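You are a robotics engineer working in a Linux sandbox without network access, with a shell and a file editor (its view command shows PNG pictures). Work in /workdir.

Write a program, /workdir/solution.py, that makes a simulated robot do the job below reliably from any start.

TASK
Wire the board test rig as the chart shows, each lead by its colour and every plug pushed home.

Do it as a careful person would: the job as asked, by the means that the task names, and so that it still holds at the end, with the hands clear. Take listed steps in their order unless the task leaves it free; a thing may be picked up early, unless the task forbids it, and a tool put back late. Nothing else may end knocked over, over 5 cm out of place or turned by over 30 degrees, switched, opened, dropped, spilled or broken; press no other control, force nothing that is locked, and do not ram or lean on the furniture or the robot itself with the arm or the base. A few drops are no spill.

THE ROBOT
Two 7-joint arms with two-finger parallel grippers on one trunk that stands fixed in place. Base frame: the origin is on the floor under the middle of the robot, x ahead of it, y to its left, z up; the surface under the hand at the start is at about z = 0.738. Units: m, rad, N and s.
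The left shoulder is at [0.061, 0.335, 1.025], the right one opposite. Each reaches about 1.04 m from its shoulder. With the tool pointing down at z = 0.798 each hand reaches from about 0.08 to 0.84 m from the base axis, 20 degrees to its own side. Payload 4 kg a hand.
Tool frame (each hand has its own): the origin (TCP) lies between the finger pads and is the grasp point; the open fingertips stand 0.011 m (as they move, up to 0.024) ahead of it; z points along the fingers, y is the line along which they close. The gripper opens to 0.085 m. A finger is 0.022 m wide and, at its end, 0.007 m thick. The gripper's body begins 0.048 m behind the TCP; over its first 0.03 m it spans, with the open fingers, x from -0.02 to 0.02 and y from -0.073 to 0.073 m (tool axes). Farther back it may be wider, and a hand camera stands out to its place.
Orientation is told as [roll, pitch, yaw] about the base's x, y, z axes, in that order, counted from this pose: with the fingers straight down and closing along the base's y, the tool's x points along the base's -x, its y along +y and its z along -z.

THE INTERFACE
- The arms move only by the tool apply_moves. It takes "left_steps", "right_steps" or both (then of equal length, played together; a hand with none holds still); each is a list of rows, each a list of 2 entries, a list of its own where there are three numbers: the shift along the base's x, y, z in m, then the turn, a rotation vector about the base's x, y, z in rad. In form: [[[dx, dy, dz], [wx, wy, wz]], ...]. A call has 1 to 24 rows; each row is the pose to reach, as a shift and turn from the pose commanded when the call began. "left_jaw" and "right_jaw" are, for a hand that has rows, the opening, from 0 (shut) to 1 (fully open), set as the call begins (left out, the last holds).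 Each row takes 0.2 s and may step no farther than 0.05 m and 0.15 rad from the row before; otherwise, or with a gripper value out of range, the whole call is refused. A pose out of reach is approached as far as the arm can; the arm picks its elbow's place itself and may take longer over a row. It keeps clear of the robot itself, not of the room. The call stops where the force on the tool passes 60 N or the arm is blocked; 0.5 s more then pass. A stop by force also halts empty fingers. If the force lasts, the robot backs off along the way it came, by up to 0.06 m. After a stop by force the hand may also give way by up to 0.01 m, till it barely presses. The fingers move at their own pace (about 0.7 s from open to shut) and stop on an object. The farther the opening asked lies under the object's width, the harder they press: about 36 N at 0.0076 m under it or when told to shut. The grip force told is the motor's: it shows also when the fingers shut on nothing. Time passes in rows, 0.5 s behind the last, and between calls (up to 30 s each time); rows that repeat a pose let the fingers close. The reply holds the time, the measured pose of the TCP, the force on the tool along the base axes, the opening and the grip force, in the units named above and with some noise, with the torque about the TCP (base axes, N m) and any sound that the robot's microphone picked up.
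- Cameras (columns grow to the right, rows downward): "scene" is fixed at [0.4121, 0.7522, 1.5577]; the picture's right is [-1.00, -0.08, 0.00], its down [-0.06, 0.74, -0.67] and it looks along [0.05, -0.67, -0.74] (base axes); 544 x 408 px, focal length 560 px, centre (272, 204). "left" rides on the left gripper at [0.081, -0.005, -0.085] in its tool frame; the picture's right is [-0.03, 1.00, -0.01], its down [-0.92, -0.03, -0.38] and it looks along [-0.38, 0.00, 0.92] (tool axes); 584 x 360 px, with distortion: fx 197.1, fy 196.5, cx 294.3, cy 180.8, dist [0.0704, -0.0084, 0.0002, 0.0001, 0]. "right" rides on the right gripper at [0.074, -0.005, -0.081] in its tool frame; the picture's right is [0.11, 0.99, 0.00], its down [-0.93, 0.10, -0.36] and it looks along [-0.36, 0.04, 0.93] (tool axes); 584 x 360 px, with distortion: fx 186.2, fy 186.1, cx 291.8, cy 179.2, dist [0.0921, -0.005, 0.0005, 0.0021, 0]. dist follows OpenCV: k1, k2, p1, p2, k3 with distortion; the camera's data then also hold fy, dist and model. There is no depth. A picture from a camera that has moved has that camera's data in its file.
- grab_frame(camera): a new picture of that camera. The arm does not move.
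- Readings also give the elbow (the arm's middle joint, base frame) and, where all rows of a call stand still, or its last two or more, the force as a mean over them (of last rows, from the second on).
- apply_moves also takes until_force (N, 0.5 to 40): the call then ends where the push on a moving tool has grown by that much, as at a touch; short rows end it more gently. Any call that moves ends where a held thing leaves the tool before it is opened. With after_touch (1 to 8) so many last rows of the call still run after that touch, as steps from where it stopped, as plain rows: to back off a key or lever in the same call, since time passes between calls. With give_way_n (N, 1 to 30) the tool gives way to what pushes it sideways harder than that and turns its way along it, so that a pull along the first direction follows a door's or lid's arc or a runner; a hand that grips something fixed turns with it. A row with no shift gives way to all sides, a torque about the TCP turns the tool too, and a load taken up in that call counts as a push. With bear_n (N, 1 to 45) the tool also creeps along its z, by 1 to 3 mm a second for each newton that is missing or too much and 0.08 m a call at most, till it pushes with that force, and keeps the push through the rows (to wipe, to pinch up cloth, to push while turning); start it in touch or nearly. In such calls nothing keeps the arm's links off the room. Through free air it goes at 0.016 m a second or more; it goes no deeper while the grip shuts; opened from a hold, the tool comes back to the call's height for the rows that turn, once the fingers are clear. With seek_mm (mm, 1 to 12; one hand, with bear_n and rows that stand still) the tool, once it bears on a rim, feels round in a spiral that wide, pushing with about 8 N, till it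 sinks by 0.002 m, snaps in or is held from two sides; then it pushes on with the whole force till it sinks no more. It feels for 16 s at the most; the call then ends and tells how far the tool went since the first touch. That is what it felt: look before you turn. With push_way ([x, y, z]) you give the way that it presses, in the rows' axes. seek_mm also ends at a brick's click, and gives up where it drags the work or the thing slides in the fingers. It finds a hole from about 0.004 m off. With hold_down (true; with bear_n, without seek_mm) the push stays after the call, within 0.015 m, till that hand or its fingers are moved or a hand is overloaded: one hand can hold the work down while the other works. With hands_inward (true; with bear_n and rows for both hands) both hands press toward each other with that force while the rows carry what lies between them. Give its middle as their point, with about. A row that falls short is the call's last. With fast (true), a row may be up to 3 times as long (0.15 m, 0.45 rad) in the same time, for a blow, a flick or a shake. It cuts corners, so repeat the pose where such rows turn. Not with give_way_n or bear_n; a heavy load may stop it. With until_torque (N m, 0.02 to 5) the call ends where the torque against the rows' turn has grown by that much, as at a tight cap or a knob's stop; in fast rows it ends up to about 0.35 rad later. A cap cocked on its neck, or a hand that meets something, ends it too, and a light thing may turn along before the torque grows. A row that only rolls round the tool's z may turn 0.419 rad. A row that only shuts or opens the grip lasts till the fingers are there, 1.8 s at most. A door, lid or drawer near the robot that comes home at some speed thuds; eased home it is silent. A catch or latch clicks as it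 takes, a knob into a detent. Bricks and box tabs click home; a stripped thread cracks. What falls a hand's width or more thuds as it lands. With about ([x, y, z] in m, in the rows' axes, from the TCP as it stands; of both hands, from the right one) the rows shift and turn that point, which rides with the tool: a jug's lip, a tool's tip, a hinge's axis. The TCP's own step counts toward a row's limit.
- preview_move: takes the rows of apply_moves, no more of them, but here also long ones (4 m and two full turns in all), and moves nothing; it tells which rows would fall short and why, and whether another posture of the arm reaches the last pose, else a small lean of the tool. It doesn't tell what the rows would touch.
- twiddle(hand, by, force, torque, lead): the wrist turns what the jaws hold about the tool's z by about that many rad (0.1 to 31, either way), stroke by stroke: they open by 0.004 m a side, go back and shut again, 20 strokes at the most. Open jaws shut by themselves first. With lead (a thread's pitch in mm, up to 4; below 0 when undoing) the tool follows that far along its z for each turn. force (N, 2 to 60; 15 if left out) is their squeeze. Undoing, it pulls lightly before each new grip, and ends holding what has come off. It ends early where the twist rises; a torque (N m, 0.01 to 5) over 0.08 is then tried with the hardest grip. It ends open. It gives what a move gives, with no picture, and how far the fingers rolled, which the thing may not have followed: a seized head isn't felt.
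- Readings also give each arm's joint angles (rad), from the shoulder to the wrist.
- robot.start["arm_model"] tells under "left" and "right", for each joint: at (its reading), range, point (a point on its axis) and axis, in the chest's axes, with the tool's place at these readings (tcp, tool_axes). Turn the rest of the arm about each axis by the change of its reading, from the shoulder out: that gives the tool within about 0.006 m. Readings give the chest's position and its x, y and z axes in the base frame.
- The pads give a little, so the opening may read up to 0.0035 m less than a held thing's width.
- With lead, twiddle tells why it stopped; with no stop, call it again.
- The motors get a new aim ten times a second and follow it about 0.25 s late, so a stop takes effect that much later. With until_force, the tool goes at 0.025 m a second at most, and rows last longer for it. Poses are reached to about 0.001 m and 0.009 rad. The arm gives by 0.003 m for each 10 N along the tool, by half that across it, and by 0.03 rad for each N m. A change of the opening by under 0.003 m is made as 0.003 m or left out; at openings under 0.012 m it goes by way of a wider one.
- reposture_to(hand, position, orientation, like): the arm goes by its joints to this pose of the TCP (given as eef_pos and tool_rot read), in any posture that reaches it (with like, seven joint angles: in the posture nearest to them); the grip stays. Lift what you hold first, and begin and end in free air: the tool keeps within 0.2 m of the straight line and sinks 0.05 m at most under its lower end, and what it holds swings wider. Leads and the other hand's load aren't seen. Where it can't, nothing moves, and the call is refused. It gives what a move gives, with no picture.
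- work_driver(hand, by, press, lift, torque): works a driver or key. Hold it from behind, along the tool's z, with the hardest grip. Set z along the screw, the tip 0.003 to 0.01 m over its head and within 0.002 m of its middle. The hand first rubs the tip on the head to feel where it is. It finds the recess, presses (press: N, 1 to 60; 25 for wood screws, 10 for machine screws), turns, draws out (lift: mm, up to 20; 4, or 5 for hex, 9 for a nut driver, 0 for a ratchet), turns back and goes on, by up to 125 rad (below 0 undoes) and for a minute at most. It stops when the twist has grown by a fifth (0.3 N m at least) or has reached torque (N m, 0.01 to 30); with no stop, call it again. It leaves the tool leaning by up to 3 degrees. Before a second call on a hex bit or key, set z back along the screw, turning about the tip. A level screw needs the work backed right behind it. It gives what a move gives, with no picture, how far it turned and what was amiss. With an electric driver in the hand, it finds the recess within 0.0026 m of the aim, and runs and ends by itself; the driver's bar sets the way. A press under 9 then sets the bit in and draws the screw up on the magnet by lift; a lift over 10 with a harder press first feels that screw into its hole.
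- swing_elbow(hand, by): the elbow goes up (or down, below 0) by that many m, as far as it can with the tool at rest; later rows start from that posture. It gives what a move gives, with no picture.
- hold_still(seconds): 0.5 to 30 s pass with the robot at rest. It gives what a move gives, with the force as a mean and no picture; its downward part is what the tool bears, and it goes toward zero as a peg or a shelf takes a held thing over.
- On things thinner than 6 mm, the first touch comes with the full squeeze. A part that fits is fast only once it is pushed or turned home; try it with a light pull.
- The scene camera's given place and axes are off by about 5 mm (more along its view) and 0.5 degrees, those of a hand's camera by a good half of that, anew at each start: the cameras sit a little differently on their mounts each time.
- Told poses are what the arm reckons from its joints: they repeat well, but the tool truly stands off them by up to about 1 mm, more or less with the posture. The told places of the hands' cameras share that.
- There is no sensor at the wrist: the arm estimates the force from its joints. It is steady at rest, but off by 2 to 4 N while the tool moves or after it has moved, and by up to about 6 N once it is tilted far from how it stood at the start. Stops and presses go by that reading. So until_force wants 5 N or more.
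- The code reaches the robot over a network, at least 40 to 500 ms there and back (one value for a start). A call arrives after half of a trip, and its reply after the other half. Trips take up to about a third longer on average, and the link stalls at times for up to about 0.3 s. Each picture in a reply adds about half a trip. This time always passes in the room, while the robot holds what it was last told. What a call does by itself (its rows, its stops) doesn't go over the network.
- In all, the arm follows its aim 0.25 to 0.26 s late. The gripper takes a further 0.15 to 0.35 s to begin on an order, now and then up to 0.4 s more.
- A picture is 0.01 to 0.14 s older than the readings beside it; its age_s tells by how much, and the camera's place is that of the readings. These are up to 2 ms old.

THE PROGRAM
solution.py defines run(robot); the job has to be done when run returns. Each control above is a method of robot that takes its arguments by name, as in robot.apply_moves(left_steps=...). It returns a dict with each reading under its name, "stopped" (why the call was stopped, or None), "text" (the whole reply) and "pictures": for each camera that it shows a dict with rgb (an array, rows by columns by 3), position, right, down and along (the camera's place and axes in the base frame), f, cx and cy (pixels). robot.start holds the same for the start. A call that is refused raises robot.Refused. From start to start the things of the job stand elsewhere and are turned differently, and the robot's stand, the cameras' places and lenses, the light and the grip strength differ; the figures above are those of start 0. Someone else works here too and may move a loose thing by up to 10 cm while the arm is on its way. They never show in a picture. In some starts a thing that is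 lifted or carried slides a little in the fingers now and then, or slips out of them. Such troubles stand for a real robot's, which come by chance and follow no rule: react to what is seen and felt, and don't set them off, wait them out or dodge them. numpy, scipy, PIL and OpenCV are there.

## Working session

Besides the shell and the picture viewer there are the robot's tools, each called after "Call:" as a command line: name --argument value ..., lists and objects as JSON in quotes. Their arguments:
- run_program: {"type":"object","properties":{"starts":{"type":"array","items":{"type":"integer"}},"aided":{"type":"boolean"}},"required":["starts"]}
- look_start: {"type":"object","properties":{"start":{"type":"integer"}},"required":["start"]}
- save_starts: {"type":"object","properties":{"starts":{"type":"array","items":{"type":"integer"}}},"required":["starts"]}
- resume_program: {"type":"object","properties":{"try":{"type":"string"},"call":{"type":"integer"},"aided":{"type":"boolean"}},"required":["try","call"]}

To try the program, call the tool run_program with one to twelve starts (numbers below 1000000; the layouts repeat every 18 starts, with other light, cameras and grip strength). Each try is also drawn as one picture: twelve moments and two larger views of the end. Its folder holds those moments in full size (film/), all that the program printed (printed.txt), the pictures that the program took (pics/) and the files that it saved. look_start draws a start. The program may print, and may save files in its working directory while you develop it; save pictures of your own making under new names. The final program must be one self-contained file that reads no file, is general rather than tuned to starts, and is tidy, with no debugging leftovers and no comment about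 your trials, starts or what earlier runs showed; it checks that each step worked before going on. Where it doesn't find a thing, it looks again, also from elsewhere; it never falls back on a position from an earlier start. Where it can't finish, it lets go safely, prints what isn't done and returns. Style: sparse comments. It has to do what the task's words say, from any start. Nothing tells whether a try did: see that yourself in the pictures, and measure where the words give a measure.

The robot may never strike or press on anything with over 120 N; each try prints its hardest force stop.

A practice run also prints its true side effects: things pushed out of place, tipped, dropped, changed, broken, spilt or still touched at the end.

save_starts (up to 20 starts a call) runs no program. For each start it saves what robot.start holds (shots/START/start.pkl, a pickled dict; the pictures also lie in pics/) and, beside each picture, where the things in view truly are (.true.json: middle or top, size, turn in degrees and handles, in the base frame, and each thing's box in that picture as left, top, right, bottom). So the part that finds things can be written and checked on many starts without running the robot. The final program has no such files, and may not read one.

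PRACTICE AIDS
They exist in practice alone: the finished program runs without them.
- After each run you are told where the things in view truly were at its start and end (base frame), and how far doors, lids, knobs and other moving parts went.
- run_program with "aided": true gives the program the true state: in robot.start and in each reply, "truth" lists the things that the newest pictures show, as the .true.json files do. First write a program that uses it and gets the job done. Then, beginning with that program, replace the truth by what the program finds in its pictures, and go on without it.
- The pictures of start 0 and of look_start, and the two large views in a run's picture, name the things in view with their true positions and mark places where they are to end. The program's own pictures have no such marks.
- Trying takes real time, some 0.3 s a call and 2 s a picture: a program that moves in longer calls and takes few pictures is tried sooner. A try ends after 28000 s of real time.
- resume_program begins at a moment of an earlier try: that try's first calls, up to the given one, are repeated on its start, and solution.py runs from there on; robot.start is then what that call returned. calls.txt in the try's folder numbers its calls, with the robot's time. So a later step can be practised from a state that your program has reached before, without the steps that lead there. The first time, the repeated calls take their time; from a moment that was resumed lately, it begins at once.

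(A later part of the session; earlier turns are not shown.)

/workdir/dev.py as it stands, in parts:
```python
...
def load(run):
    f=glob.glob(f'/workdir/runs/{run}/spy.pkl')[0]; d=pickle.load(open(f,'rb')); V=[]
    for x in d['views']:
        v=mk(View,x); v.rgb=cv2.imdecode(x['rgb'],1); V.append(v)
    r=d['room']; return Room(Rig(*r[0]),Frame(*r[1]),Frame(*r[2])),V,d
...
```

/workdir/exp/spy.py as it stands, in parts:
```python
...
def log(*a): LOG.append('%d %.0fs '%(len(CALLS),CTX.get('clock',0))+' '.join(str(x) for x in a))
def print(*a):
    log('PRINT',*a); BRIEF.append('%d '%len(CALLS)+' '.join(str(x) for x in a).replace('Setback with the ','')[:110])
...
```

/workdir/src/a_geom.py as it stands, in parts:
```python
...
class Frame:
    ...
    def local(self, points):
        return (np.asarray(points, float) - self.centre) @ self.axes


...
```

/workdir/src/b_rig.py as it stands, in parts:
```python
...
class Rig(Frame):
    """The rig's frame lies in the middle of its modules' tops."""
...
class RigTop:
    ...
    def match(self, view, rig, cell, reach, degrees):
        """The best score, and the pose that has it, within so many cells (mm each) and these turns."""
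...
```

```bash
cd /workdir; cat lg.sh; grep -n "PRINT\|MOVED\|free_lead\| pick " runs/047_start117/log.txt | cut -d: -f2- | cut -c1-150
```

```text
# lg.sh run start n1 n2 [width]
awk -v a=$3 -v b=$4 '$1>=a && $1<=b' runs/$1_start$2/log.txt | sed "s/  */ /g; s/\['\([a-z_]*\)'\]/\1/; s/\[ /[/g; s/stopped in row/stop/; s/(.* hand)//" | cut -c1-${5:-170}
38 86s   pick right white/wide8 [ 0.5056 -0.4095  0.7435] hd83 s0.92 0.0225 
69 181s    pick left white/slim6 [0.6781 0.295  0.7415] hd29 s0.94 0.0205 [0.5432 0.0793 0.7855]
101 275s   pick left red/banana10 [0.4767 0.265  0.7403] hd65 s0.93 0.0236 
130 354s    pick right red/banana10 [ 0.5937 -0.429   0.7403] hd-82 s0.92 0.0236 [ 0.4848 -0.1796  0.7855]
157 417s   pick right green/banana10 [ 0.4207 -0.4512  0.7403] hd-49 s0.93 0.0236 
184 491s    pick left green/banana10 [0.4624 0.2314 0.7403] hd88 s0.93 0.0236 [ 0.4437 -0.0266  0.7855]
213 563s   pick left yellow/banana10 [0.5887 0.2816 0.7403] hd49 s0.90 0.0236 
243 648s    pick right yellow/banana10 [ 0.626  -0.4219  0.7403] hd-49 s0.88 0.0236 [ 0.4606 -0.2138  0.7855]
270 710s   pick right blue/banana10 [ 0.3342 -0.4466  0.7403] hd-86 s0.93 0.0236 
297 785s    pick left blue/banana10 [0.4656 0.196  0.7403] hd77 s0.94 0.0236 [ 0.4182 -0.0625  0.7855]
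329 868s   pick right black/banana10 [ 0.4784 -0.3172  0.7403] hd-9 s0.86 0.0236 
359 949s    pick right black/banana10 [ 0.4658 -0.3603  0.7403] hd-104 s0.77 0.0236 [ 0.5178 -0.1331  0.7855]
407 1070s PRINT Setback with the grey lead: no plug can be taken.
440 1161s PRINT Setback with the grey lead: no plug can be taken.
471 1254s PRINT Setback with the grey lead: no plug can be taken.
516 1398s PRINT Setback with the grey lead: no plug can be taken.
559 1533s PRINT Setback with the grey lead: no plug can be taken.
605 1670s PRINT Setback with the grey lead: no plug can be taken.
646 1800s PRINT Setback with the grey lead: no plug can be taken.
690 1947s PRINT Setback with the grey lead: no plug can be taken.
736 2102s PRINT Setback with the grey lead: no plug can be taken.
781 2239s PRINT Setback with the grey lead: no plug can be taken.
827 2382s PRINT Setback with the grey lead: no plug can be taken.
873 2534s PRINT Setback with the grey lead: no plug can be taken.
898 2613s PRINT Not done: the grey lead isn't in DC OUT and DC IN.
```

```bash
cd /workdir && grep -n "PRINT\|MOVED\|free_lead\| pick \| drag " runs/047_start124/log.txt | cut -d: -f2- | cut -c1-150; cat mv.py
```

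```text
38 102s   pick right white/wide8 [ 0.7427 -0.1223  0.7546] hd66 s0.90 0.0225 
68 192s    pick left white/slim12 [0.4997 0.4267 0.7499] hd84 s0.90 0.026 [0.4816 0.1711 0.7966]
99 283s   pick right green/banana10 [ 0.586  -0.3345  0.7514] hd57 s0.95 0.0236 
131 373s    pick right green/banana10 [ 0.5838 -0.3135  0.7514] hd-83 s0.93 0.0236 [ 0.5525 -0.0643  0.7966]
161 459s   pick right blue/banana10 [ 0.7634 -0.2911  0.7514] hd49 s0.93 0.0236 
192 547s    pick right blue/banana10 [ 0.5769 -0.2697  0.7514] hd-84 s0.93 0.0236 [ 0.5679 -0.1034  0.7966]
219 613s   pick left red/banana10 [0.3383 0.3774 0.7514] hd99 s0.94 0.0236 
246 692s    pick right red/banana10 [ 0.5916 -0.3009  0.7514] hd-109 s0.94 0.0236 [ 0.6661 -0.0197  0.7966]
274 761s   pick left yellow/banana10 [0.4327 0.2675 0.7514] hd118 s0.92 0.0236 
278 770s    free_lead [0.4253 0.2812 0.771  5.2058 0.     0.    ]
285 786s   ['free_lead'] right [0.5959 0.2103 0.7888] F [-4.4 -0.4 -0.2] w 0.084 
286 788s   ['free_lead'] right [0.5904 0.2102 0.7949] F [  4.4   7.  -12.2] w 0.0844 
288 806s   ['free_lead'] right [0.5991 0.215  0.7998] F [-8.4 -8.4 -6.3] w 0.0847 
295 848s   ['free_lead'] left [0.4248 0.2875 0.7935] F [-4.1  4.6 10.8] w 0.0099 
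299 853s PRINT Setback with the yellow lead: its cord is caught under the rig.
306 864s   rig [-5.8  6.6] 0.5 MOVED {'DC OUT': 0.94, 'DC IN': 0.96, 'REGULATOR +': 0.14, 'REGULATOR -': 0.94, 'AMMETER IN': 0.09, 'AMMETER OUT': 0.41
314 892s   pick left yellow/banana10 [0.4129 0.286  0.7514] hd-173 s0.88 0.0236 
318 911s    free_lead [0.3975 0.284  0.771  0.1299 0.     0.    ]
325 930s   ['free_lead'] right [0.5894 0.216  0.7884] F [1.4 2.1 0.8] w 0.084 
326 932s   ['free_lead'] right [0.5822 0.2161 0.7939] F [  6.5   4.2 -10.7] w 0.0844 
328 950s   ['free_lead'] right [0.5893 0.2229 0.7957] F [-10.3  -6.4  -7.3] w 0.0851 
331 978s   ['free_lead'] right [0.5855 0.2228 0.7987] F [ 2.7  7.  -2.7] w 0.084 
340 995s PRINT Setback with the yellow lead: its cord is caught under the rig.
348 1009s   rig [-4.3  8.2] 0.0 MOVED {'DC OUT': 0.91, 'DC IN': 0.95, 'REGULATOR +': 0.14, 'REGULATOR -': 0.94, 'AMMETER IN': 0.09, 'AMMETER OUT': 0.4
355 1032s   pick right black/banana10 [ 0.6449 -0.2192  0.7514] hd20 s0.88 0.0236 
386 1115s    pick right black/banana10 [ 0.6931 -0.1937  0.7514] hd-59 s0.86 0.0236 [0.6354 0.0486 0.7966]
413 1175s   pick left yellow/banana10 [0.4087 0.2895 0.7514] hd-177 s0.91 0.0236 
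418 1196s    free_lead [0.3932 0.2887 0.771  0.0487 0.     0.    ]
425 1215s   ['free_lead'] right [0.5845 0.2241 0.7887] F [-0.4 -1.  -0.3] w 0.084 
426 1218s   ['free_lead'] right [0.5784 0.2244 0.7928] F [  7.9   5.4 -12.2] w 0.0844 
428 1235s   ['free_lead'] right [0.5859 0.2314 0.795 ] F [-14.2  -5.9  -6.4] w 0.0851 
431 1262s   ['free_lead'] right [0.5835 0.2306 0.7963] F [ 4.1  5.3 -2.4] w 0.084 
440 1280s PRINT Setback with the yellow lead: its cord is caught under the rig.
448 1294s   rig [-2.5  7.2] -0.5 MOVED 
457 1318s   pick left yellow/banana10 [0.4083 0.2972 0.7514] hd-174 s0.92 0.0236 
462 1340s    free_lead [0.3929 0.2955 0.771  0.1086 0.     0.    ]
469 1358s   ['free_lead'] right [0.583  0.2321 0.7883] F [-0.9 -2.8 -0.3] w 0.084 
470 1361s   ['free_lead'] right [0.5746 0.2322 0.7922] F [  5.2   4.8 -12.3] w 0.0844 
472 1378s   ['free_lead'] right [0.5827 0.2395 0.7924] F [-13.2  -8.3  -4.4] w 0.0851  right hand out of reach, approached as far as the arm can: row 
484 1423s PRINT Setback with the yellow lead: its cord is caught under the rig.
492 1437s   rig [-4.1  7. ] 0.5 MOVED 
501 1460s   pick left grey/barrel10 [0.6362 0.3661 0.7516] hd98 s0.91 0.024 
505 1477s    free_lead [0.6339 0.3815 0.771  4.86   0.     0.    ]
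512 1495s   ['free_lead'] right [0.5841 0.2253 0.7885] F [0.  1.  0.8] w 0.084 
513 1497s   ['free_lead'] right [0.5786 0.2248 0.7953] F [  5.6   4.6 -12.7] w 0.0844 
544 1589s    pick left grey/barrel10 [0.4631 0.4216 0.7516] hd98 s0.91 0.024 [0.5702 0.2247 0.7966]
558 1619s   rig [-2.2 -0.1] 1.0 MOVED 
576 1665s   pick left yellow/banana10 [0.4009 0.3035 0.7514] hd-158 s0.92 0.0236 
581 1685s    free_lead [0.3866 0.2976 0.771  0.3891 0.     0.    ]
582 1690s   ['free_lead'] left [0.3864 0.295  0.7887] F [-2.2 -2.6 13.7] w 0.0099 
583 1692s   ['free_lead'] left [0.3868 0.2961 0.789 ] F [-2.2 -1.  13. ] w 0.0099 
587 1696s PRINT Setback with the yellow lead: no arm can get there.
604 1731s   pick left yellow/banana10 [0.3784 0.2946 0.7514] hd166 s0.87 0.0236 
609 1752s    free_lead [0.3634 0.2982 0.771  6.0448 0.     0.    ]
615 1761s PRINT Setback with the yellow lead: no arm can get there.
631 1796s   pick left yellow/banana10 [0.3758 0.2931 0.7514] hd168 s0.87 0.0236 
636 1816s    free_lead [0.3607 0.2962 0.771  6.078  0.     0.    ]
642 1826s PRINT Setback with the yellow lead: no arm can get there.
658 1860s   pick left yellow/banana10 [0.3741 0.293  0.7514] hd170 s0.90 0.0236 
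663 1880s    free_lead [0.3588 0.2957 0.771  6.1054 0.     0.    ]
669 1890s PRINT Setback with the yellow lead: no arm can get there.
685 1925s   pick left yellow/banana10 [0.3721 0.2919 0.7514] hd170 s0.91 0.0236 
690 1946s    free_lead [0.3568 0.2946 0.771  6.1078 0.     0.    ]
696 1955s PRINT Setback with the yellow lead: no arm can get there.
712 1989s   pick left yellow/banana10 [0.3706 0.2918 0.7514] hd172 s0.92 0.0236 
717 2010s    free_lead [0.3553 0.2939 0.771  6.1425 0.     0.    ]
723 2019s PRINT Setback with the yellow lead: no arm can get there.
739 2056s   pick left yellow/banana10 [0.3695 0.2908 0.7514] hd174 s0.92 0.0236 
744 2076s    free_lead [0.3541 0.2925 0.771  6.1704 0.     0.    ]
750 2085s PRINT Setback with the yellow lead: no arm can get there.
770 2136s    drag left yellow/cord3 [0.4811 0.2852 0.7483] hd-180 s0.82 0.0174 
771 2136s PRINT Setback with the yellow lead: the left arm finds no clear way on.
786 2167s PRINT Not done: the yellow lead isn't in BAT + and AMMETER OUT.
# mv.py run cols scale start:n[,n..] ... : pictures taken at or just before call n
from dev import *
ims=[]
for a in sys.argv[4:]:
    s,ns=a.split(':'); room,V,d=load(sys.argv[1]+'_start'+s)
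    for n in ns.split(','):
        if n[0]=='s': v=min([v for v in V if v.camera=='scene'],key=lambda v:abs(v.n-int(n[1:])))
        else: v=[v for v in V if v.n<=int(n) and v.camera!='scene'][-1]
        im=pic(v,float(sys.argv[3])); cv2.putText(im,s,(3,28),0,0.5,(0,255,255)); ims.append(im)
grid(ims,int(sys.argv[2]))
```

View /workdir/runs/047_start117/film.png

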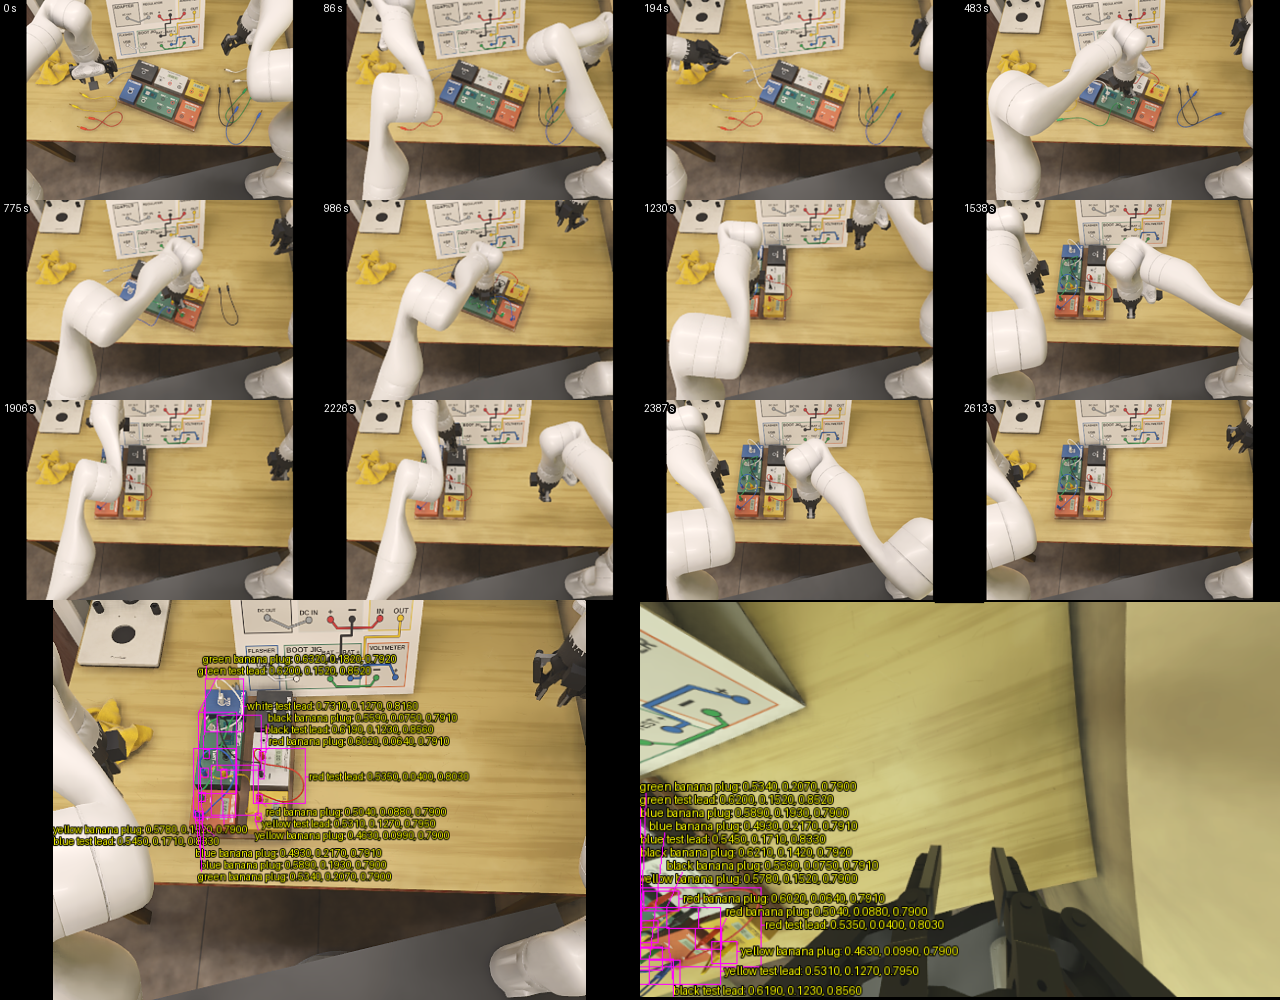

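```bash
cd /workdir && bash lg.sh 047 117 355 445 140 | grep -v "push_home right\|push_home left" | tail -60
```

```text
357 946s take_plug 
357 946s close_view right black/banana10 [0.465 -0.3597 0.7403] hd-104 s0.71 
359 949s pick right black/banana10 [0.4658 -0.3603 0.7403] hd-104 s0.77 0.0236 [0.5178 -0.1331 0.7855]
362 954s pick right [0.4626 -0.3756 0.7599] F [-1.1 -0.2 1. ] w 0.0099 
363 956s hand_over BAT - [-0.072 -0.0349 0.11 ]
368 969s hand_over left [0.5483 -0.0375 1.0019] F [-0.8 1.2 -3.5] w 0.0099 
371 975s insert BAT - [-0.072 -0.0349 0.11 ]
373 978s rig [-0.2 0.3] 0.0 
374 980s push_home [0.4777 -0.0506 0.8197 3.0209 0. 0. ] 
377 987s leave_plug BAT -
382 995s begin_lead
382 995s look_around 
383 999s look_around left [0.5979 0.1871 0.9544] F [-8.8 -8.9 -18. ] w 0.0211 
386 1002s take_plug 
386 1002s fetch_near [0.775 0.1413 0.7405] grey
387 1009s fetch_near left [0.7174 0.1059 0.8948] F [-21.7 10. -6.9] w 0.0228 
388 1009s take_plug 
388 1009s move_aside grey
388 1009s close_view left grey/cord3 [0.9744 -0.0023 0.7405] hd86 s0.50 
388 1009s look_around 
392 1022s take_plug 
392 1022s look_around 
396 1032s take_plug 
396 1032s look_around 
400 1050s take_plug 
400 1050s look_around 
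406 1070s take_plug 
407 1070s PRINT Setback with the grey lead: no plug can be taken.
407 1070s clear_hands
413 1086s check_rig
415 1090s rig None None {'DC OUT': 0.04, 'DC IN': 0.12, 'REGULATOR +': 0.02, 'REGULATOR -': 0.03, 'AMMETER IN': 0.08, 'AMMETER OUT': 0.06, '
415 1090s begin_lead
415 1090s look_around 
419 1097s take_plug 
419 1097s look_around 
423 1111s take_plug 
423 1111s look_around 
427 1120s take_plug 
427 1120s look_around 
431 1139s take_plug 
431 1139s fetch_near [0.6829 0.0444 0.7405] grey
433 1147s take_plug 
433 1147s move_aside grey
433 1147s look_around 
439 1161s take_plug 
440 1161s PRINT Setback with the grey lead: no plug can be taken.
440 1161s clear_hands
```

```bash
cd /workdir && cat > cl.py <<'EOF'
# cl.py run start n1 n2 : the calls in brief
from dev import *
room,V,d=load(sys.argv[1]+'_start'+sys.argv[2])
for i,(name,kw,r,st) in enumerate(d['calls'],1):
    if int(sys.argv[3])<=i<=int(sys.argv[4]):
        if 'clock' not in r: print(i,name,kw.get('camera')); continue
        h='left' if 'left_steps' in kw or kw.get('hand')=='left' else 'right'
        print(i,*st,h[0],len(kw.get(h+'_steps',[])),np.round(r[h+'_eef_pos'],3).tolist(),np.round(r[h+'_tool_rot'],2).tolist(),'F',r[h+'_wrist_force'],'w',r[h+'_width'],*['%s=%s'%(k,v) for k,v in kw.items() if k in('until_force','bear_n')],(r['stopped'] or '')[:30],r.get('heard') or '')
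EOF
python3 cl.py 047 117 372 390; python3 mv.py 047 3 0.8 117:373,s382,384,388,s407,415
```

```text
372 insert l 13 [0.478, -0.051, 0.867] [0.0, -0.0, 3.02] F [-0.2, 0.7, -1.7] w 0.0099  
373 grab_frame left
374 insert l 3 [0.478, -0.051, 0.841] [0.0, -0.0, 3.02] F [0.1, 1.0, -0.5] w 0.0099  
375 push_home l 7 [0.477, -0.05, 0.825] [-0.0, -0.01, 3.02] F [-0.4, 0.5, 0.2] w 0.0099 bear_n=28 stopped in row 7 (left hand):  
376 push_home l 7 [0.478, -0.051, 0.812] [-0.0, 0.0, 3.02] F [-4.9, 3.4, 37.6] w 0.0099 bear_n=45  snap
377 push_home l 1 [0.478, -0.051, 0.812] [-0.0, 0.0, 3.02] F [5.8, -5.8, 2.9] w 0.0099  
378 leave_plug l 1 [0.478, -0.051, 0.813] [-0.0, 0.0, 3.02] F [0.1, -0.8, -0.7] w 0.0205  
379 leave_plug l 6 [0.494, -0.049, 0.818] [-0.02, -0.02, 3.03] F [0.3, 0.7, -0.4] w 0.0205  
380 leave_plug l 2 [0.495, -0.05, 0.882] [-0.02, -0.02, 3.03] F [0.2, -0.7, -1.9] w 0.0205 until_force=7  
381 leave_plug l 3 [0.495, -0.051, 0.932] [-0.02, -0.02, 3.03] F [-0.5, 0.1, -3.2] w 0.0205  
382 grab_frame scene
383 look_around l 13 [0.598, 0.187, 0.954] [-0.02, 0.07, -1.82] F [-8.8, -8.9, -18.0] w 0.0211  
384 grab_frame left
385 look_around r 8 [0.469, -0.346, 0.967] [-0.0, 0.09, 1.32] F [-0.9, -1.5, 1.4] w 0.0205  
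386 grab_frame right
387 fetch_near l 7 [0.717, 0.106, 0.895] [-0.04, 0.08, -2.33] F [-21.7, 10.0, -6.9] w 0.0228  
388 grab_frame left
389 look_around l 9 [0.604, 0.318, 0.967] [-0.0, 0.08, -1.82] F [-0.5, -0.1, -1.0] w 0.0201  
390 grab_frame left
```

View /workdir/tmp/a.png

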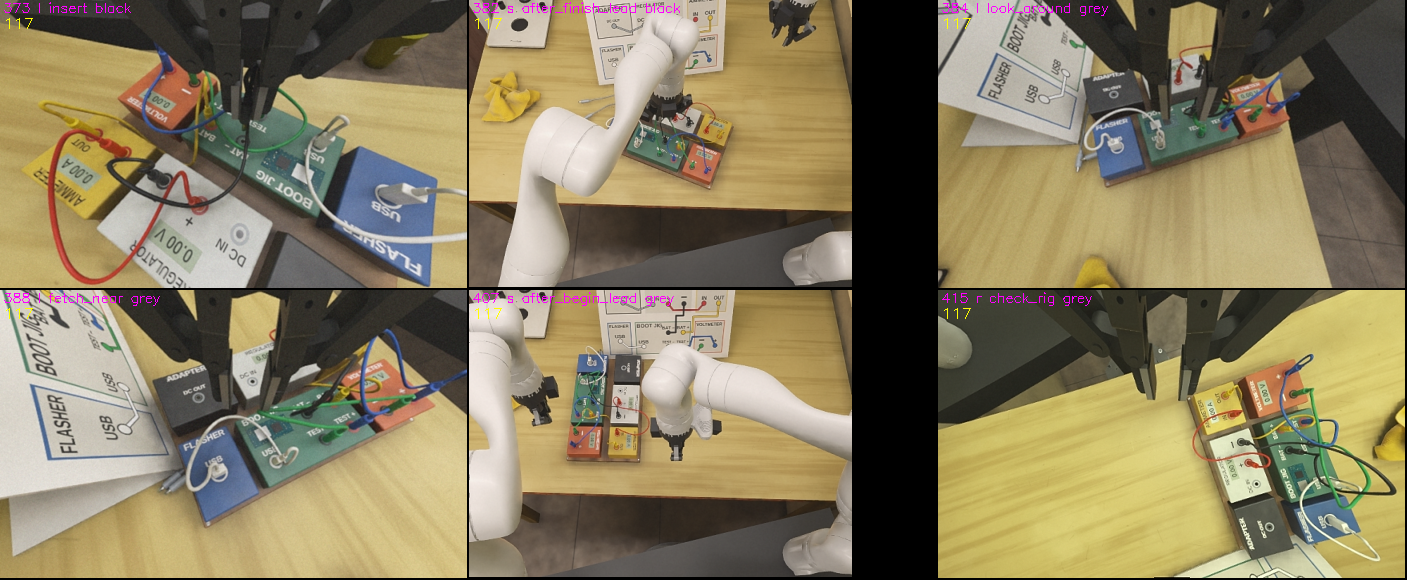

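```bash
cd /workdir && cat > tmp/z.py <<'EOF'
from dev import *
room,V,d=load('047_start117')
ims=[]
for n,cam,box in ((373,'left',(200,400,180,360)),(382,'scene',(200,340,130,270)),(384,'left',(200,400,180,360)),(388,'left',(200,400,150,330))):
    v=[v for v in V if v.n==n][0]; im=v.rgb[box[2]:box[3],box[0]:box[1]][::-1,::-1] if cam!='scene' else v.rgb[110:250,190:345]
    ims.append(cv2.resize(np.ascontiguousarray(im[...,::-1]),(600,540),interpolation=cv2.INTER_CUBIC))
cv2.imwrite('tmp/a.png',np.vstack([np.hstack(ims[:2]),np.hstack(ims[2:])]))
EOF
PYTHONPATH=$PYTHONPATH:.:src python3 tmp/z.py
```

```text
(no output)
```

View /workdir/tmp/a.png

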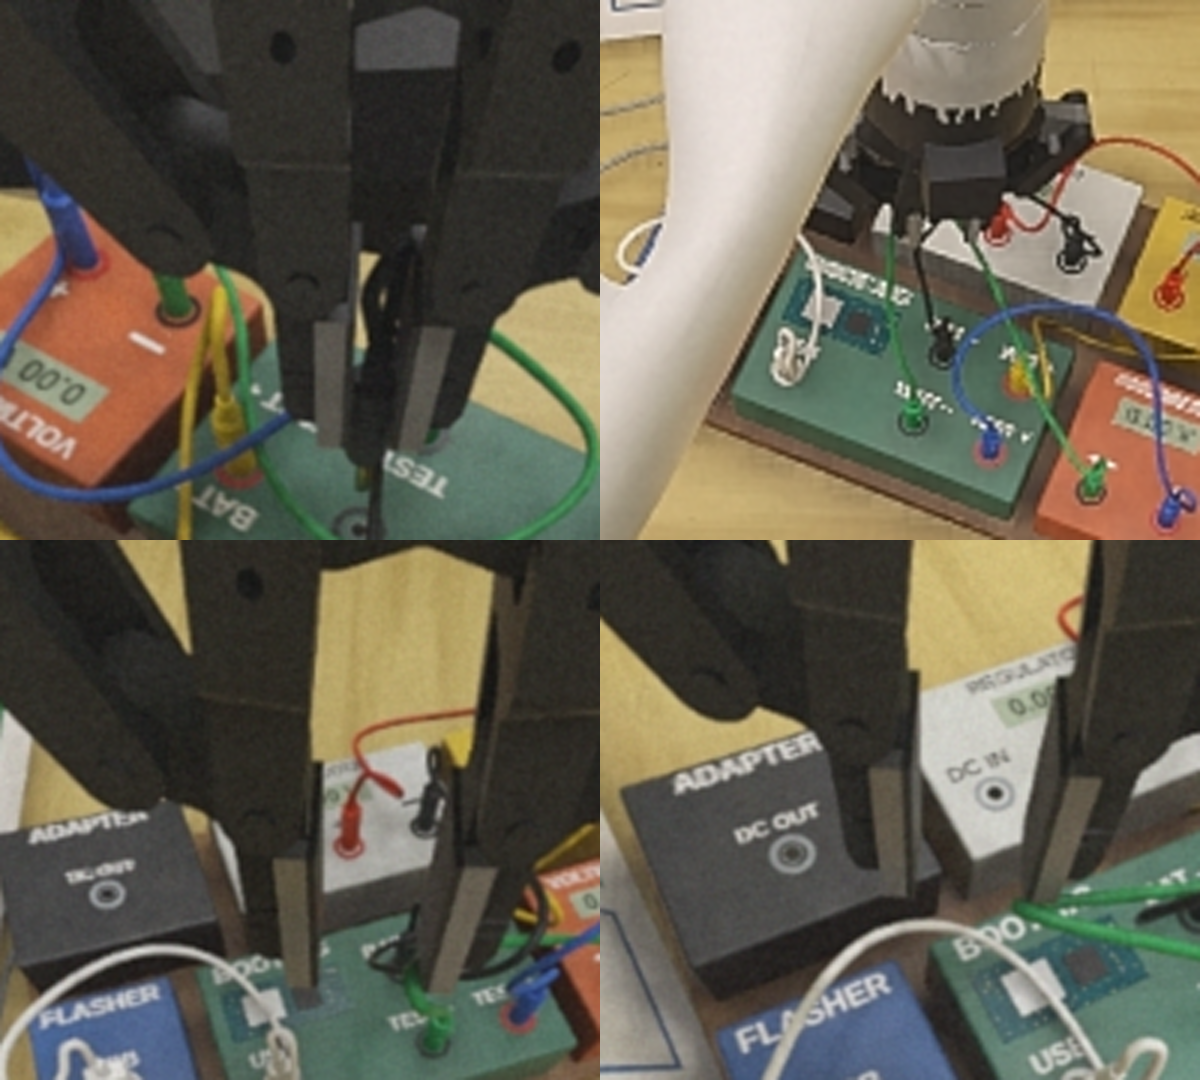

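```bash
cd /workdir; python3 - <<'EOF'
import glob,re,numpy as np
n=0
for f in sorted(glob.glob('runs/03[78]_*/log.txt')+glob.glob('runs/04[3-7]_*/log.txt')):
    for l in open(f):
        n+=' leave_plug ' in l
        m=re.match(r"(\d+) \S+ +\['(\w+)'\] (\w+) \[(.*?)\] F \[(.*?)\](.*)",l)
        if m and m[2] not in('push_home','free_lead','pull','unplug','regrip'):
            F=np.array(m[5].split(),float)
            if np.linalg.norm(F)>9.5 or (m[2]=='leave_plug' and 'stopped' in l): print(f[5:17],m[1],m[2],m[3][0],'z',m[4].split()[2],F,'stop' if 'stopped' in l else '')
print(n)
EOF
```

```text
037_start58/ 68 pick r z 0.7672 [-2.8  0.2 15.4] 
037_start61/ 133 leave_plug r z 0.8401 [ 1.   5.1 -2.7] stop
037_start65/ 345 pick l z 0.7654 [-0.1  0.5 14.9] 
037_start65/ 471 pick l z 0.765 [-0.2  1.7 13.7] 
037_start65/ 515 pick l z 0.7651 [-0.7  1.3 13.8] 
037_start66/ 322 pick r z 0.7792 [-5.1 -2.8 28. ] 
037_start66/ 434 put_down r z 0.7777 [ 2.  -0.1 19. ] 
037_start68/ 307 pick r z 0.7679 [ 0.1 -0.2 10.8] 
037_start68/ 308 pick r z 0.7681 [-1.2  0.5 13.1] 
037_start70/ 294 step_rig l z 0.8016 [ -3.6  -7.2 -23.9] 
037_start70/ 295 step_rig l z 0.7924 [-21.9  -5.5  13.8] 
037_start70/ 468 step_rig l z 0.8117 [  5.5   4.1 -22. ] 
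037_start70/ 469 step_rig l z 0.7916 [ 0.7 15.8 -0.3] 
037_start70/ 470 step_rig l z 0.7926 [  1.2  -2.  -13.7] 
037_start70/ 472 step_rig l z 0.8274 [  3.7  -9.5 -26.5] 
037_start70/ 473 step_rig l z 0.9303 [  2.9  -5.3 -28.1] 
038_start81/ 409 step_rig l z 0.7806 [-13.1  10.3  -8.8] 
038_start81/ 410 step_rig l z 0.78 [-26.   14.5  15.2] 
038_start81/ 413 step_rig l z 0.8484 [0.9 0.1 9.6] 
038_start81/ 455 step_rig l z 0.7816 [-7.8  7.5 -8.7] 
038_start81/ 456 step_rig l z 0.7808 [-24.8  13.9  18.4] 
038_start81/ 501 step_rig l z 0.7812 [-9.8  9.2 -8. ] 
038_start81/ 502 step_rig l z 0.7801 [-24.7  14.8  14.1] 
038_start81/ 547 step_rig l z 0.7817 [-10.5   8.3  -7.1] 
038_start81/ 548 step_rig l z 0.7808 [-24.7  13.8  18.1] 
038_start81/ 593 step_rig l z 0.7805 [-11.6  11.9  -7.7] 
038_start81/ 594 step_rig l z 0.7795 [-24.5  15.1  12.1] 
038_start81/ 639 step_rig l z 0.7807 [-10.8  12.   -5.6] 
038_start81/ 640 step_rig l z 0.7796 [-23.5  14.5  13.3] 
038_start81/ 685 step_rig l z 0.7807 [-17.2  10.5 -10.5] 
038_start81/ 686 step_rig l z 0.7795 [-24.   14.1  12.4] 
038_start81/ 732 step_rig l z 0.781 [-10.4   8.6  -2.8] 
038_start81/ 733 step_rig l z 0.7798 [-24.2  15.   14.8] 
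043_start93/ 97 pick r z 0.7796 [-0.8  0.8 11.5] 
043_start93/ 98 pick r z 0.7784 [ 1.5  0.5 10.1] 
043_start96/ 381 drag r z 0.7641 [-1.   1.7 12.8] 
043_start96/ 455 drag r z 0.764 [-6.3  4.5 14.2] 
043_start96/ 499 put_down l z 0.78 [-3.4 13.1  3.5] 
045_start111 99 pick r z 0.7799 [-1.   2.2 14.2] 
045_start111 100 pick r z 0.7789 [ 1.1  0.1 12.9] 
045_start116 117 leave_plug l z 0.871 [ 2.7  2.9 -2.5] stop
045_start116 427 put_down l z 0.9247 [ 6.9 10.4  1.4] 
045_start116 428 put_down l z 0.7823 [ 6.4 11.   4. ] 
045_start89/ 100 leave_plug r z 0.8347 [ 0.2  1.9 -4.2] stop
046_start102 637 pick r z 0.7771 [-3.9 -0.3 26.1] 
046_start102 658 pick r z 0.7764 [-6.1 -2.1 26.3] 
046_start102 828 leave_plug r z 0.8279 [ 2.   9.2 -6.4] 
046_start102 829 leave_plug r z 0.8294 [ 1.2  4.4 -2.4] stop
046_start92/ 497 insert r z 0.8292 [10.2 10.1 -5.5] 
047_start117 383 look_around l z 0.9544 [ -8.8  -8.9 -18. ] 
047_start117 387 fetch_near l z 0.8948 [-21.7  10.   -6.9] 
047_start118 186 hand_over r z 1.0075 [-2.9  9.8  6.5] 
047_start119 405 drag l z 0.76 [ 7.2 -7.5  0.2] 
047_start120 381 hand_over r z 1.013 [ 0.4 -4.4  9.7] 
047_start120 383 hand_over r z 1.0107 [  0.4 -12.2   7.2] 
047_start120 389 put_down l z 0.7719 [-0.4  5.6 11.9] 
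047_start121 231 put_down l z 0.939 [ 4.6 10.9 -1.1] 
047_start121 232 put_down l z 0.7952 [4.4 7.4 5.3] 
047_start122 297 insert r z 0.82 [ 9.5  9.7 -3.2] 
047_start122 298 insert r z 0.822 [ 8.9  8.6 -4.2] 
047_start133 82 drag l z 0.78 [-2.   2.8 11.4] 
047_start133 112 leave_plug r z 0.849 [ 1.1  2.9 -2.1] stop
743
```

```bash
cd /workdir && python3 cl.py 047 124 274 299; python3 mv.py 047 3 0.8 124:272,274,283,311,323,602
```

```text
274 grab_frame left
275 pick l 6 [0.425, 0.281, 0.792] [0.0, -0.0, -1.08] F [0.9, 1.3, 0.9] w 0.0247  
276 pick l 5 [0.425, 0.281, 0.77] [0.0, -0.0, -1.08] F [0.5, 0.7, 1.5] w 0.0247  
277 pick l 1 [0.425, 0.281, 0.77] [0.0, -0.0, -1.08] F [0.5, 0.5, 1.3] w 0.0095  
278 pull l 14 [0.427, 0.278, 0.79] [0.0, -0.0, -1.08] F [2.6, -1.9, -1.7] w 0.0095 until_force=7 stopped in row 1 (left hand):  
279 free_lead l 4 [0.424, 0.284, 0.784] [0.0, 0.0, -1.07] F [0.7, 0.8, 1.1] w 0.0095  
280 free_lead r 15 [0.637, 0.013, 0.95] [-0.0, 0.36, -2.78] F [-0.2, -0.5, -0.7] w 0.0851  
281 free_lead r 15 [0.594, 0.211, 0.859] [-0.0, 0.6, -1.2] F [-1.8, -0.4, -0.8] w 0.0851  
282 grab_frame right
283 free_lead r 3 [0.596, 0.21, 0.818] [-0.0, 0.6, -1.2] F [-2.1, -1.6, -1.9] w 0.0851  
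284 free_lead r 1 [0.595, 0.21, 0.789] [-0.0, 0.6, -1.2] F [-1.9, -1.2, 0.4] w 0.0851 until_force=12  
285 free_lead r 1 [0.596, 0.21, 0.789] [0.0, 0.6, -1.2] F [-4.4, -0.4, -0.2] w 0.084  
286 free_lead r 8 [0.59, 0.21, 0.795] [0.08, 0.6, -1.15] F [4.4, 7.0, -12.2] w 0.0844  
287 pull l 18 [0.448, 0.391, 1.028] [-0.02, -0.16, -1.32] F [0.7, -2.4, -5.6] w 0.0099 until_force=16 stopped in row 12 (left hand): 
288 free_lead r 8 [0.599, 0.215, 0.8] [-0.1, 0.58, -1.26] F [-8.4, -8.4, -6.3] w 0.0847  
289 pull l 23 [0.458, 0.386, 1.036] [-0.02, -0.23, -1.34] F [-0.3, -5.4, -11.8] w 0.0099 until_force=16 stopped in row 18 (left hand): 
290 free_lead r 3 [0.59, 0.214, 0.802] [-0.03, 0.61, -1.2] F [1.5, 5.4, -2.5] w 0.084  
291 free_lead r 1 [0.591, 0.215, 0.802] [-0.02, 0.62, -1.2] F [-2.3, 0.2, -0.6] w 0.0851  
292 free_lead r 4 [0.592, 0.212, 0.847] [-0.0, 0.6, -1.19] F [-1.2, -0.3, -1.2] w 0.0851  
293 free_lead r 5 [0.573, 0.193, 0.951] [-0.0, 0.6, -1.19] F [-1.6, -1.0, -1.1] w 0.0851  
294 free_lead r 17 [0.62, -0.4, 1.017] [0.0, 0.0, -1.18] F [0.3, 0.6, -0.6] w 0.0851  
295 free_lead l 19 [0.425, 0.288, 0.794] [0.01, 0.0, -1.08] F [-4.1, 4.6, 10.8] w 0.0099  
296 free_lead l 1 [0.424, 0.288, 0.796] [0.01, 0.0, -1.08] F [0.0, 0.1, 0.7] w 0.0217  
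297 free_lead l 7 [0.426, 0.286, 0.954] [0.01, 0.0, -1.08] F [0.6, 1.9, -0.3] w 0.0217  
298 grab_frame scene
299 grab_frame scene
```

View /workdir/tmp/a.png

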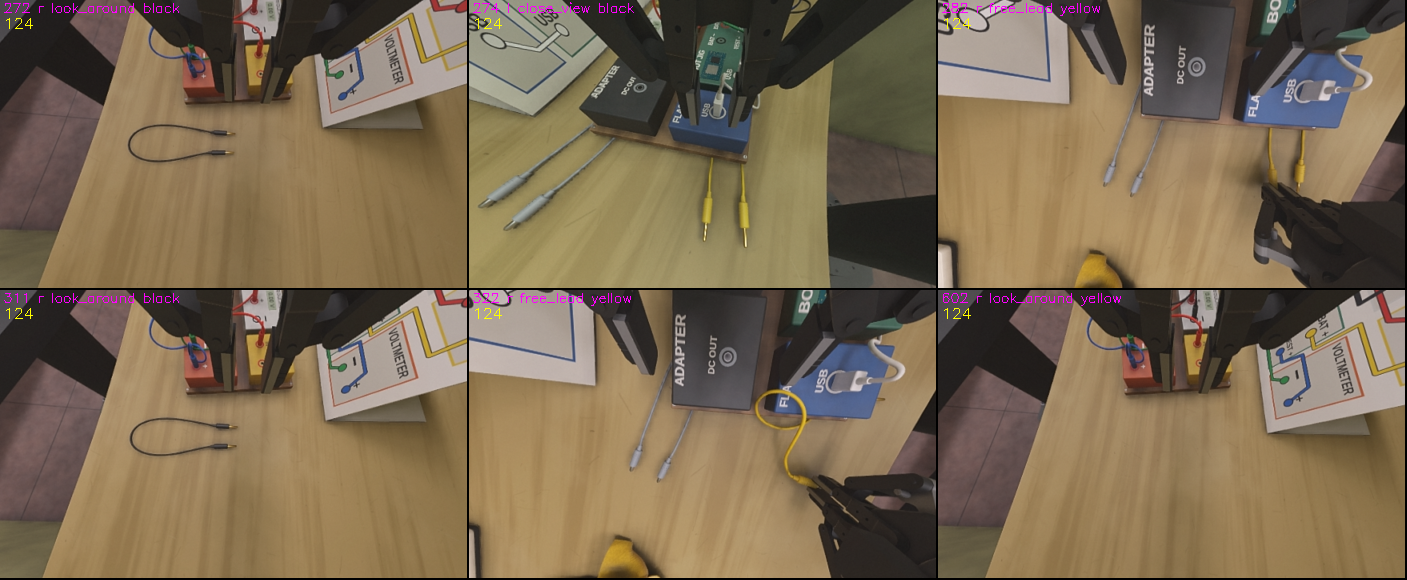

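```bash
cd /workdir && cat > ub.py <<'EOF'
# first lifts that were stopped, or of yellow in layout 16
from dev import *
import glob,re
for f in sorted(sum([glob.glob('runs/'+g+'/log.txt') for g in sys.argv[1:]],[])):
    run=f.split('/')[1]; k=int(run.split('start')[1]); L=open(f).read().split('\n'); room,V,d=load(run)
    for i,l in enumerate(L):
        m=re.match(r'(\d+) \S+ +pick (\w+) (\w+)/\w+ \[(.*?)\] hd(\S+) s\S+ \S+ $',l)
        if not m: continue
        n=int(m[1]); C=d['calls']; rig=Rig(*[v for v in V if v.n<=n][-1].rig); out=[]
        for j in range(n,min(n+30,len(C))):
            name,kw,r,st=C[j]
            if st==['pull'] and (r['stopped'] or C[j+1][3]!=['pull']): out.append('%s%d %s w%.0f'%('STOP' if r['stopped'] else 'ok',kw['until_force'],(rig.local(r[m[2]+'_eef_pos'])*1e3).round().astype(int).tolist(),r[m[2]+'_width']*1e3))
            if st and st[0] not in('pick','pull','free_lead','step_rig'): break
        if any('STOP' in o for o in out) or (k%18==16 and m[3]=='yellow'):
            print(run[:3],k,'L%d'%(k%18),n,m[3],(rig.local(np.array(m[4].split(),float))*1e3).round().astype(int)[:2].tolist(),'hd%.0f'%(float(m[5])-np.degrees(rig.yaw)),*out)
EOF
python3 ub.py '037_start70' '037_start52' '031_start34' '04[3-7]_*' | cut -c1-190
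```

```text
037 70 L16 267 yellow [-112, 242] hd99 STOP7 [-115, 255, -9] w10 STOP16 [-2, 375, 105] w10
037 70 L16 316 yellow [-156, 227] hd148 STOP7 [-213, 377, 151] w10 ok16 [-38, 297, 389] w10
037 70 L16 442 grey [121, 267] hd77 STOP7 [124, 278, -3] w10 STOP16 [119, 291, 22] w10
037 70 L16 489 grey [177, 191] hd74 STOP7 [158, 179, 66] w10 ok16 [79, 283, 389] w10
043 88 L16 215 red [-77, 375] hd81 STOP7 [-84, 443, 170] w10 ok16 [-84, 308, 390] w10
043 88 L16 286 yellow [-58, 246] hd95 STOP7 [-59, 260, -12] w10 ok16 [-76, 311, 390] w10
043 88 L16 414 grey [175, 249] hd70 STOP7 [169, 314, 115] w10 ok16 [-70, 312, 390] w10
043 96 L6 42 yellow [-84, 221] hd98 STOP7 [-86, 235, -17] w10 ok16 [-63, 287, 390] w10
043 97 L7 292 yellow [-146, 282] hd107 STOP7 [-131, 269, 41] w10 ok16 [-88, 280, 389] w10
043 97 L7 363 grey [69, 287] hd94 STOP7 [68, 299, -3] w10 ok16 [-83, 282, 390] w10
043 98 L8 360 grey [-1, 258] hd118 STOP7 [30, 263, 35] w10 ok16 [23, 306, 382] w10
043 99 L9 382 grey [-33, 255] hd154 STOP7 [16, 273, 41] w10 ok16 [-92, 286, 387] w10
044 10 L10 126 green [-9, -409] hd72 STOP7 [-4, -394, 9] w10 ok16 [-16, -306, 388] w10
044 25 L7 143 yellow [-146, 282] hd107 STOP7 [-130, 269, 40] w10 ok16 [-162, 250, 389] w10
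044 71 L17 112 yellow [-18, 241] hd97 STOP7 [-20, 254, -8] w10 ok16 [52, 291, 389] w10
045 100 L10 238 red [-172, 338] hd121 STOP7 [-131, 326, 72] w10 ok16 [-25, 292, 389] w10
045 100 L10 461 grey [-3, 393] hd120 STOP7 [-72, 325, 279] w10 ok16 [-19, 292, 390] w10
045 114 L6 156 yellow [-84, 220] hd98 STOP7 [-86, 235, -13] w10 ok16 [-68, 287, 389] w10
045 116 L8 350 black [52, -254] hd-51 STOP7 [57, -264, 7] w0
045 116 L8 518 grey [-4, 257] hd119 STOP7 [24, 265, 29] w10 ok16 [18, 307, 382] w10
045 89 L17 112 yellow [-18, 240] hd97 STOP7 [-19, 254, -12] w10 ok16 [51, 292, 389] w10
045 89 L17 454 red [-112, 295] hd75 STOP7 [-122, 315, 77] w10 ok16 [56, 288, 389] w10
045 95 L5 332 yellow [-41, 297] hd92 STOP7 [-42, 309, -2] w10 ok16 [27, 293, 391] w10
046 101 L11 98 yellow [-137, 305] hd116 STOP7 [-111, 296, 56] w10 ok16 [-54, 289, 390] w10
046 101 L11 411 grey [-150, 312] hd145 STOP7 [-76, 327, 81] w10 ok16 [-54, 288, 389] w10
046 103 L13 216 yellow [-79, 281] hd122 STOP7 [-52, 278, 44] w10 ok16 [-46, 295, 389] w10
046 115 L7 334 grey [62, 290] hd96 STOP7 [67, 271, 39] w10 ok16 [-82, 283, 389] w10
046 90 L0 265 red [-68, 312] hd75 STOP7 [-84, 291, 53] w10 ok16 [-26, 307, 387] w10
046 92 L2 457 grey [27, 230] hd88 STOP7 [27, 243, -15] w10 ok16 [-36, 293, 389] w10
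047 118 L10 351 red [-157, 345] hd120 STOP7 [-122, 359, 104] w10 ok16 [-15, 293, 389] w10
047 119 L11 101 yellow [-137, 306] hd115 STOP7 [-111, 294, 55] w10 ok16 [-55, 289, 389] w10
047 119 L11 411 grey [-16, 331] hd99 STOP7 [-8, 316, 40] w10 ok16 [-132, 268, 389] w10
047 121 L13 338 yellow [-75, 283] hd126 STOP7 [-46, 282, 43] w10 ok16 [-46, 296, 389] w10
047 124 L16 274 yellow [-70, 246] hd97 STOP7 [-72, 258, -7] w10 STOP16 [-11, 355, 231] w10 STOP16 [-4, 346, 240] w10
047 124 L16 314 yellow [-77, 263] hd-195 STOP7 [-68, 406, 177] w10 STOP16 [-54, 355, 235] w10 STOP16 [-50, 347, 251] w10
047 124 L16 413 yellow [-78, 258] hd-199 STOP7 [-95, 407, 178] w10 STOP16 [-57, 356, 235] w10 STOP16 [-52, 351, 248] w10
047 124 L16 457 yellow [-78, 257] hd-195 STOP7 [-90, 407, 179] w10 STOP16 [-58, 359, 232] w10 STOP16 [-54, 354, 244] w10
047 124 L16 501 grey [162, 229] hd76 STOP7 [163, 327, 136] w10 ok16 [-13, 297, 389] w10
047 124 L16 576 yellow [-73, 259] hd-181 STOP7 [10, 274, 254] w10
047 124 L16 604 yellow [-97, 260] hd143 STOP7 [-128, 407, 170] w10
047 124 L16 631 yellow [-100, 259] hd145 STOP7 [-133, 408, 170] w10
047 124 L16 658 yellow [-102, 260] hd147 STOP7 [-136, 407, 170] w10
047 124 L16 685 yellow [-104, 259] hd147 STOP7 [-138, 407, 169] w10
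047 124 L16 712 yellow [-105, 260] hd149 STOP7 [-134, 406, 171] w10
047 124 L16 739 yellow [-107, 259] hd151 STOP7 [-136, 405, 169] w10
047 125 L17 223 yellow [-18, 240] hd96 STOP7 [-19, 254, -9] w10 STOP16 [-19, 251, 12] w10 STOP16 [-19, 255, 14] w10
047 125 L17 260 yellow [-44, 242] hd97 STOP7 [-45, 255, -6] w10 ok16 [33, 293, 388] w10
047 131 L5 395 yellow [-39, 297] hd93 STOP7 [-40, 308, -1] w10 STOP16 [-40, 309, 14] w10 STOP16 [-39, 310, 16] w10
047 131 L5 434 yellow [-46, 299] hd94 STOP7 [-41, 283, 41] w10 ok16 [19, 295, 389] w10
047 132 L6 162 yellow [-84, 220] hd98 STOP7 [-86, 233, -7] w10 ok16 [-66, 296, 387] w10
047 133 L7 359 grey [61, 290] hd97 STOP7 [66, 271, 39] w10 ok16 [-84, 282, 390] w10
047 134 L8 36 red [-143, 390] hd129 STOP7 [-147, 400, 46] w0
047 134 L8 397 grey [-1, 259] hd117 STOP7 [29, 263, 36] w10 ok16 [22, 307, 381] w10
```

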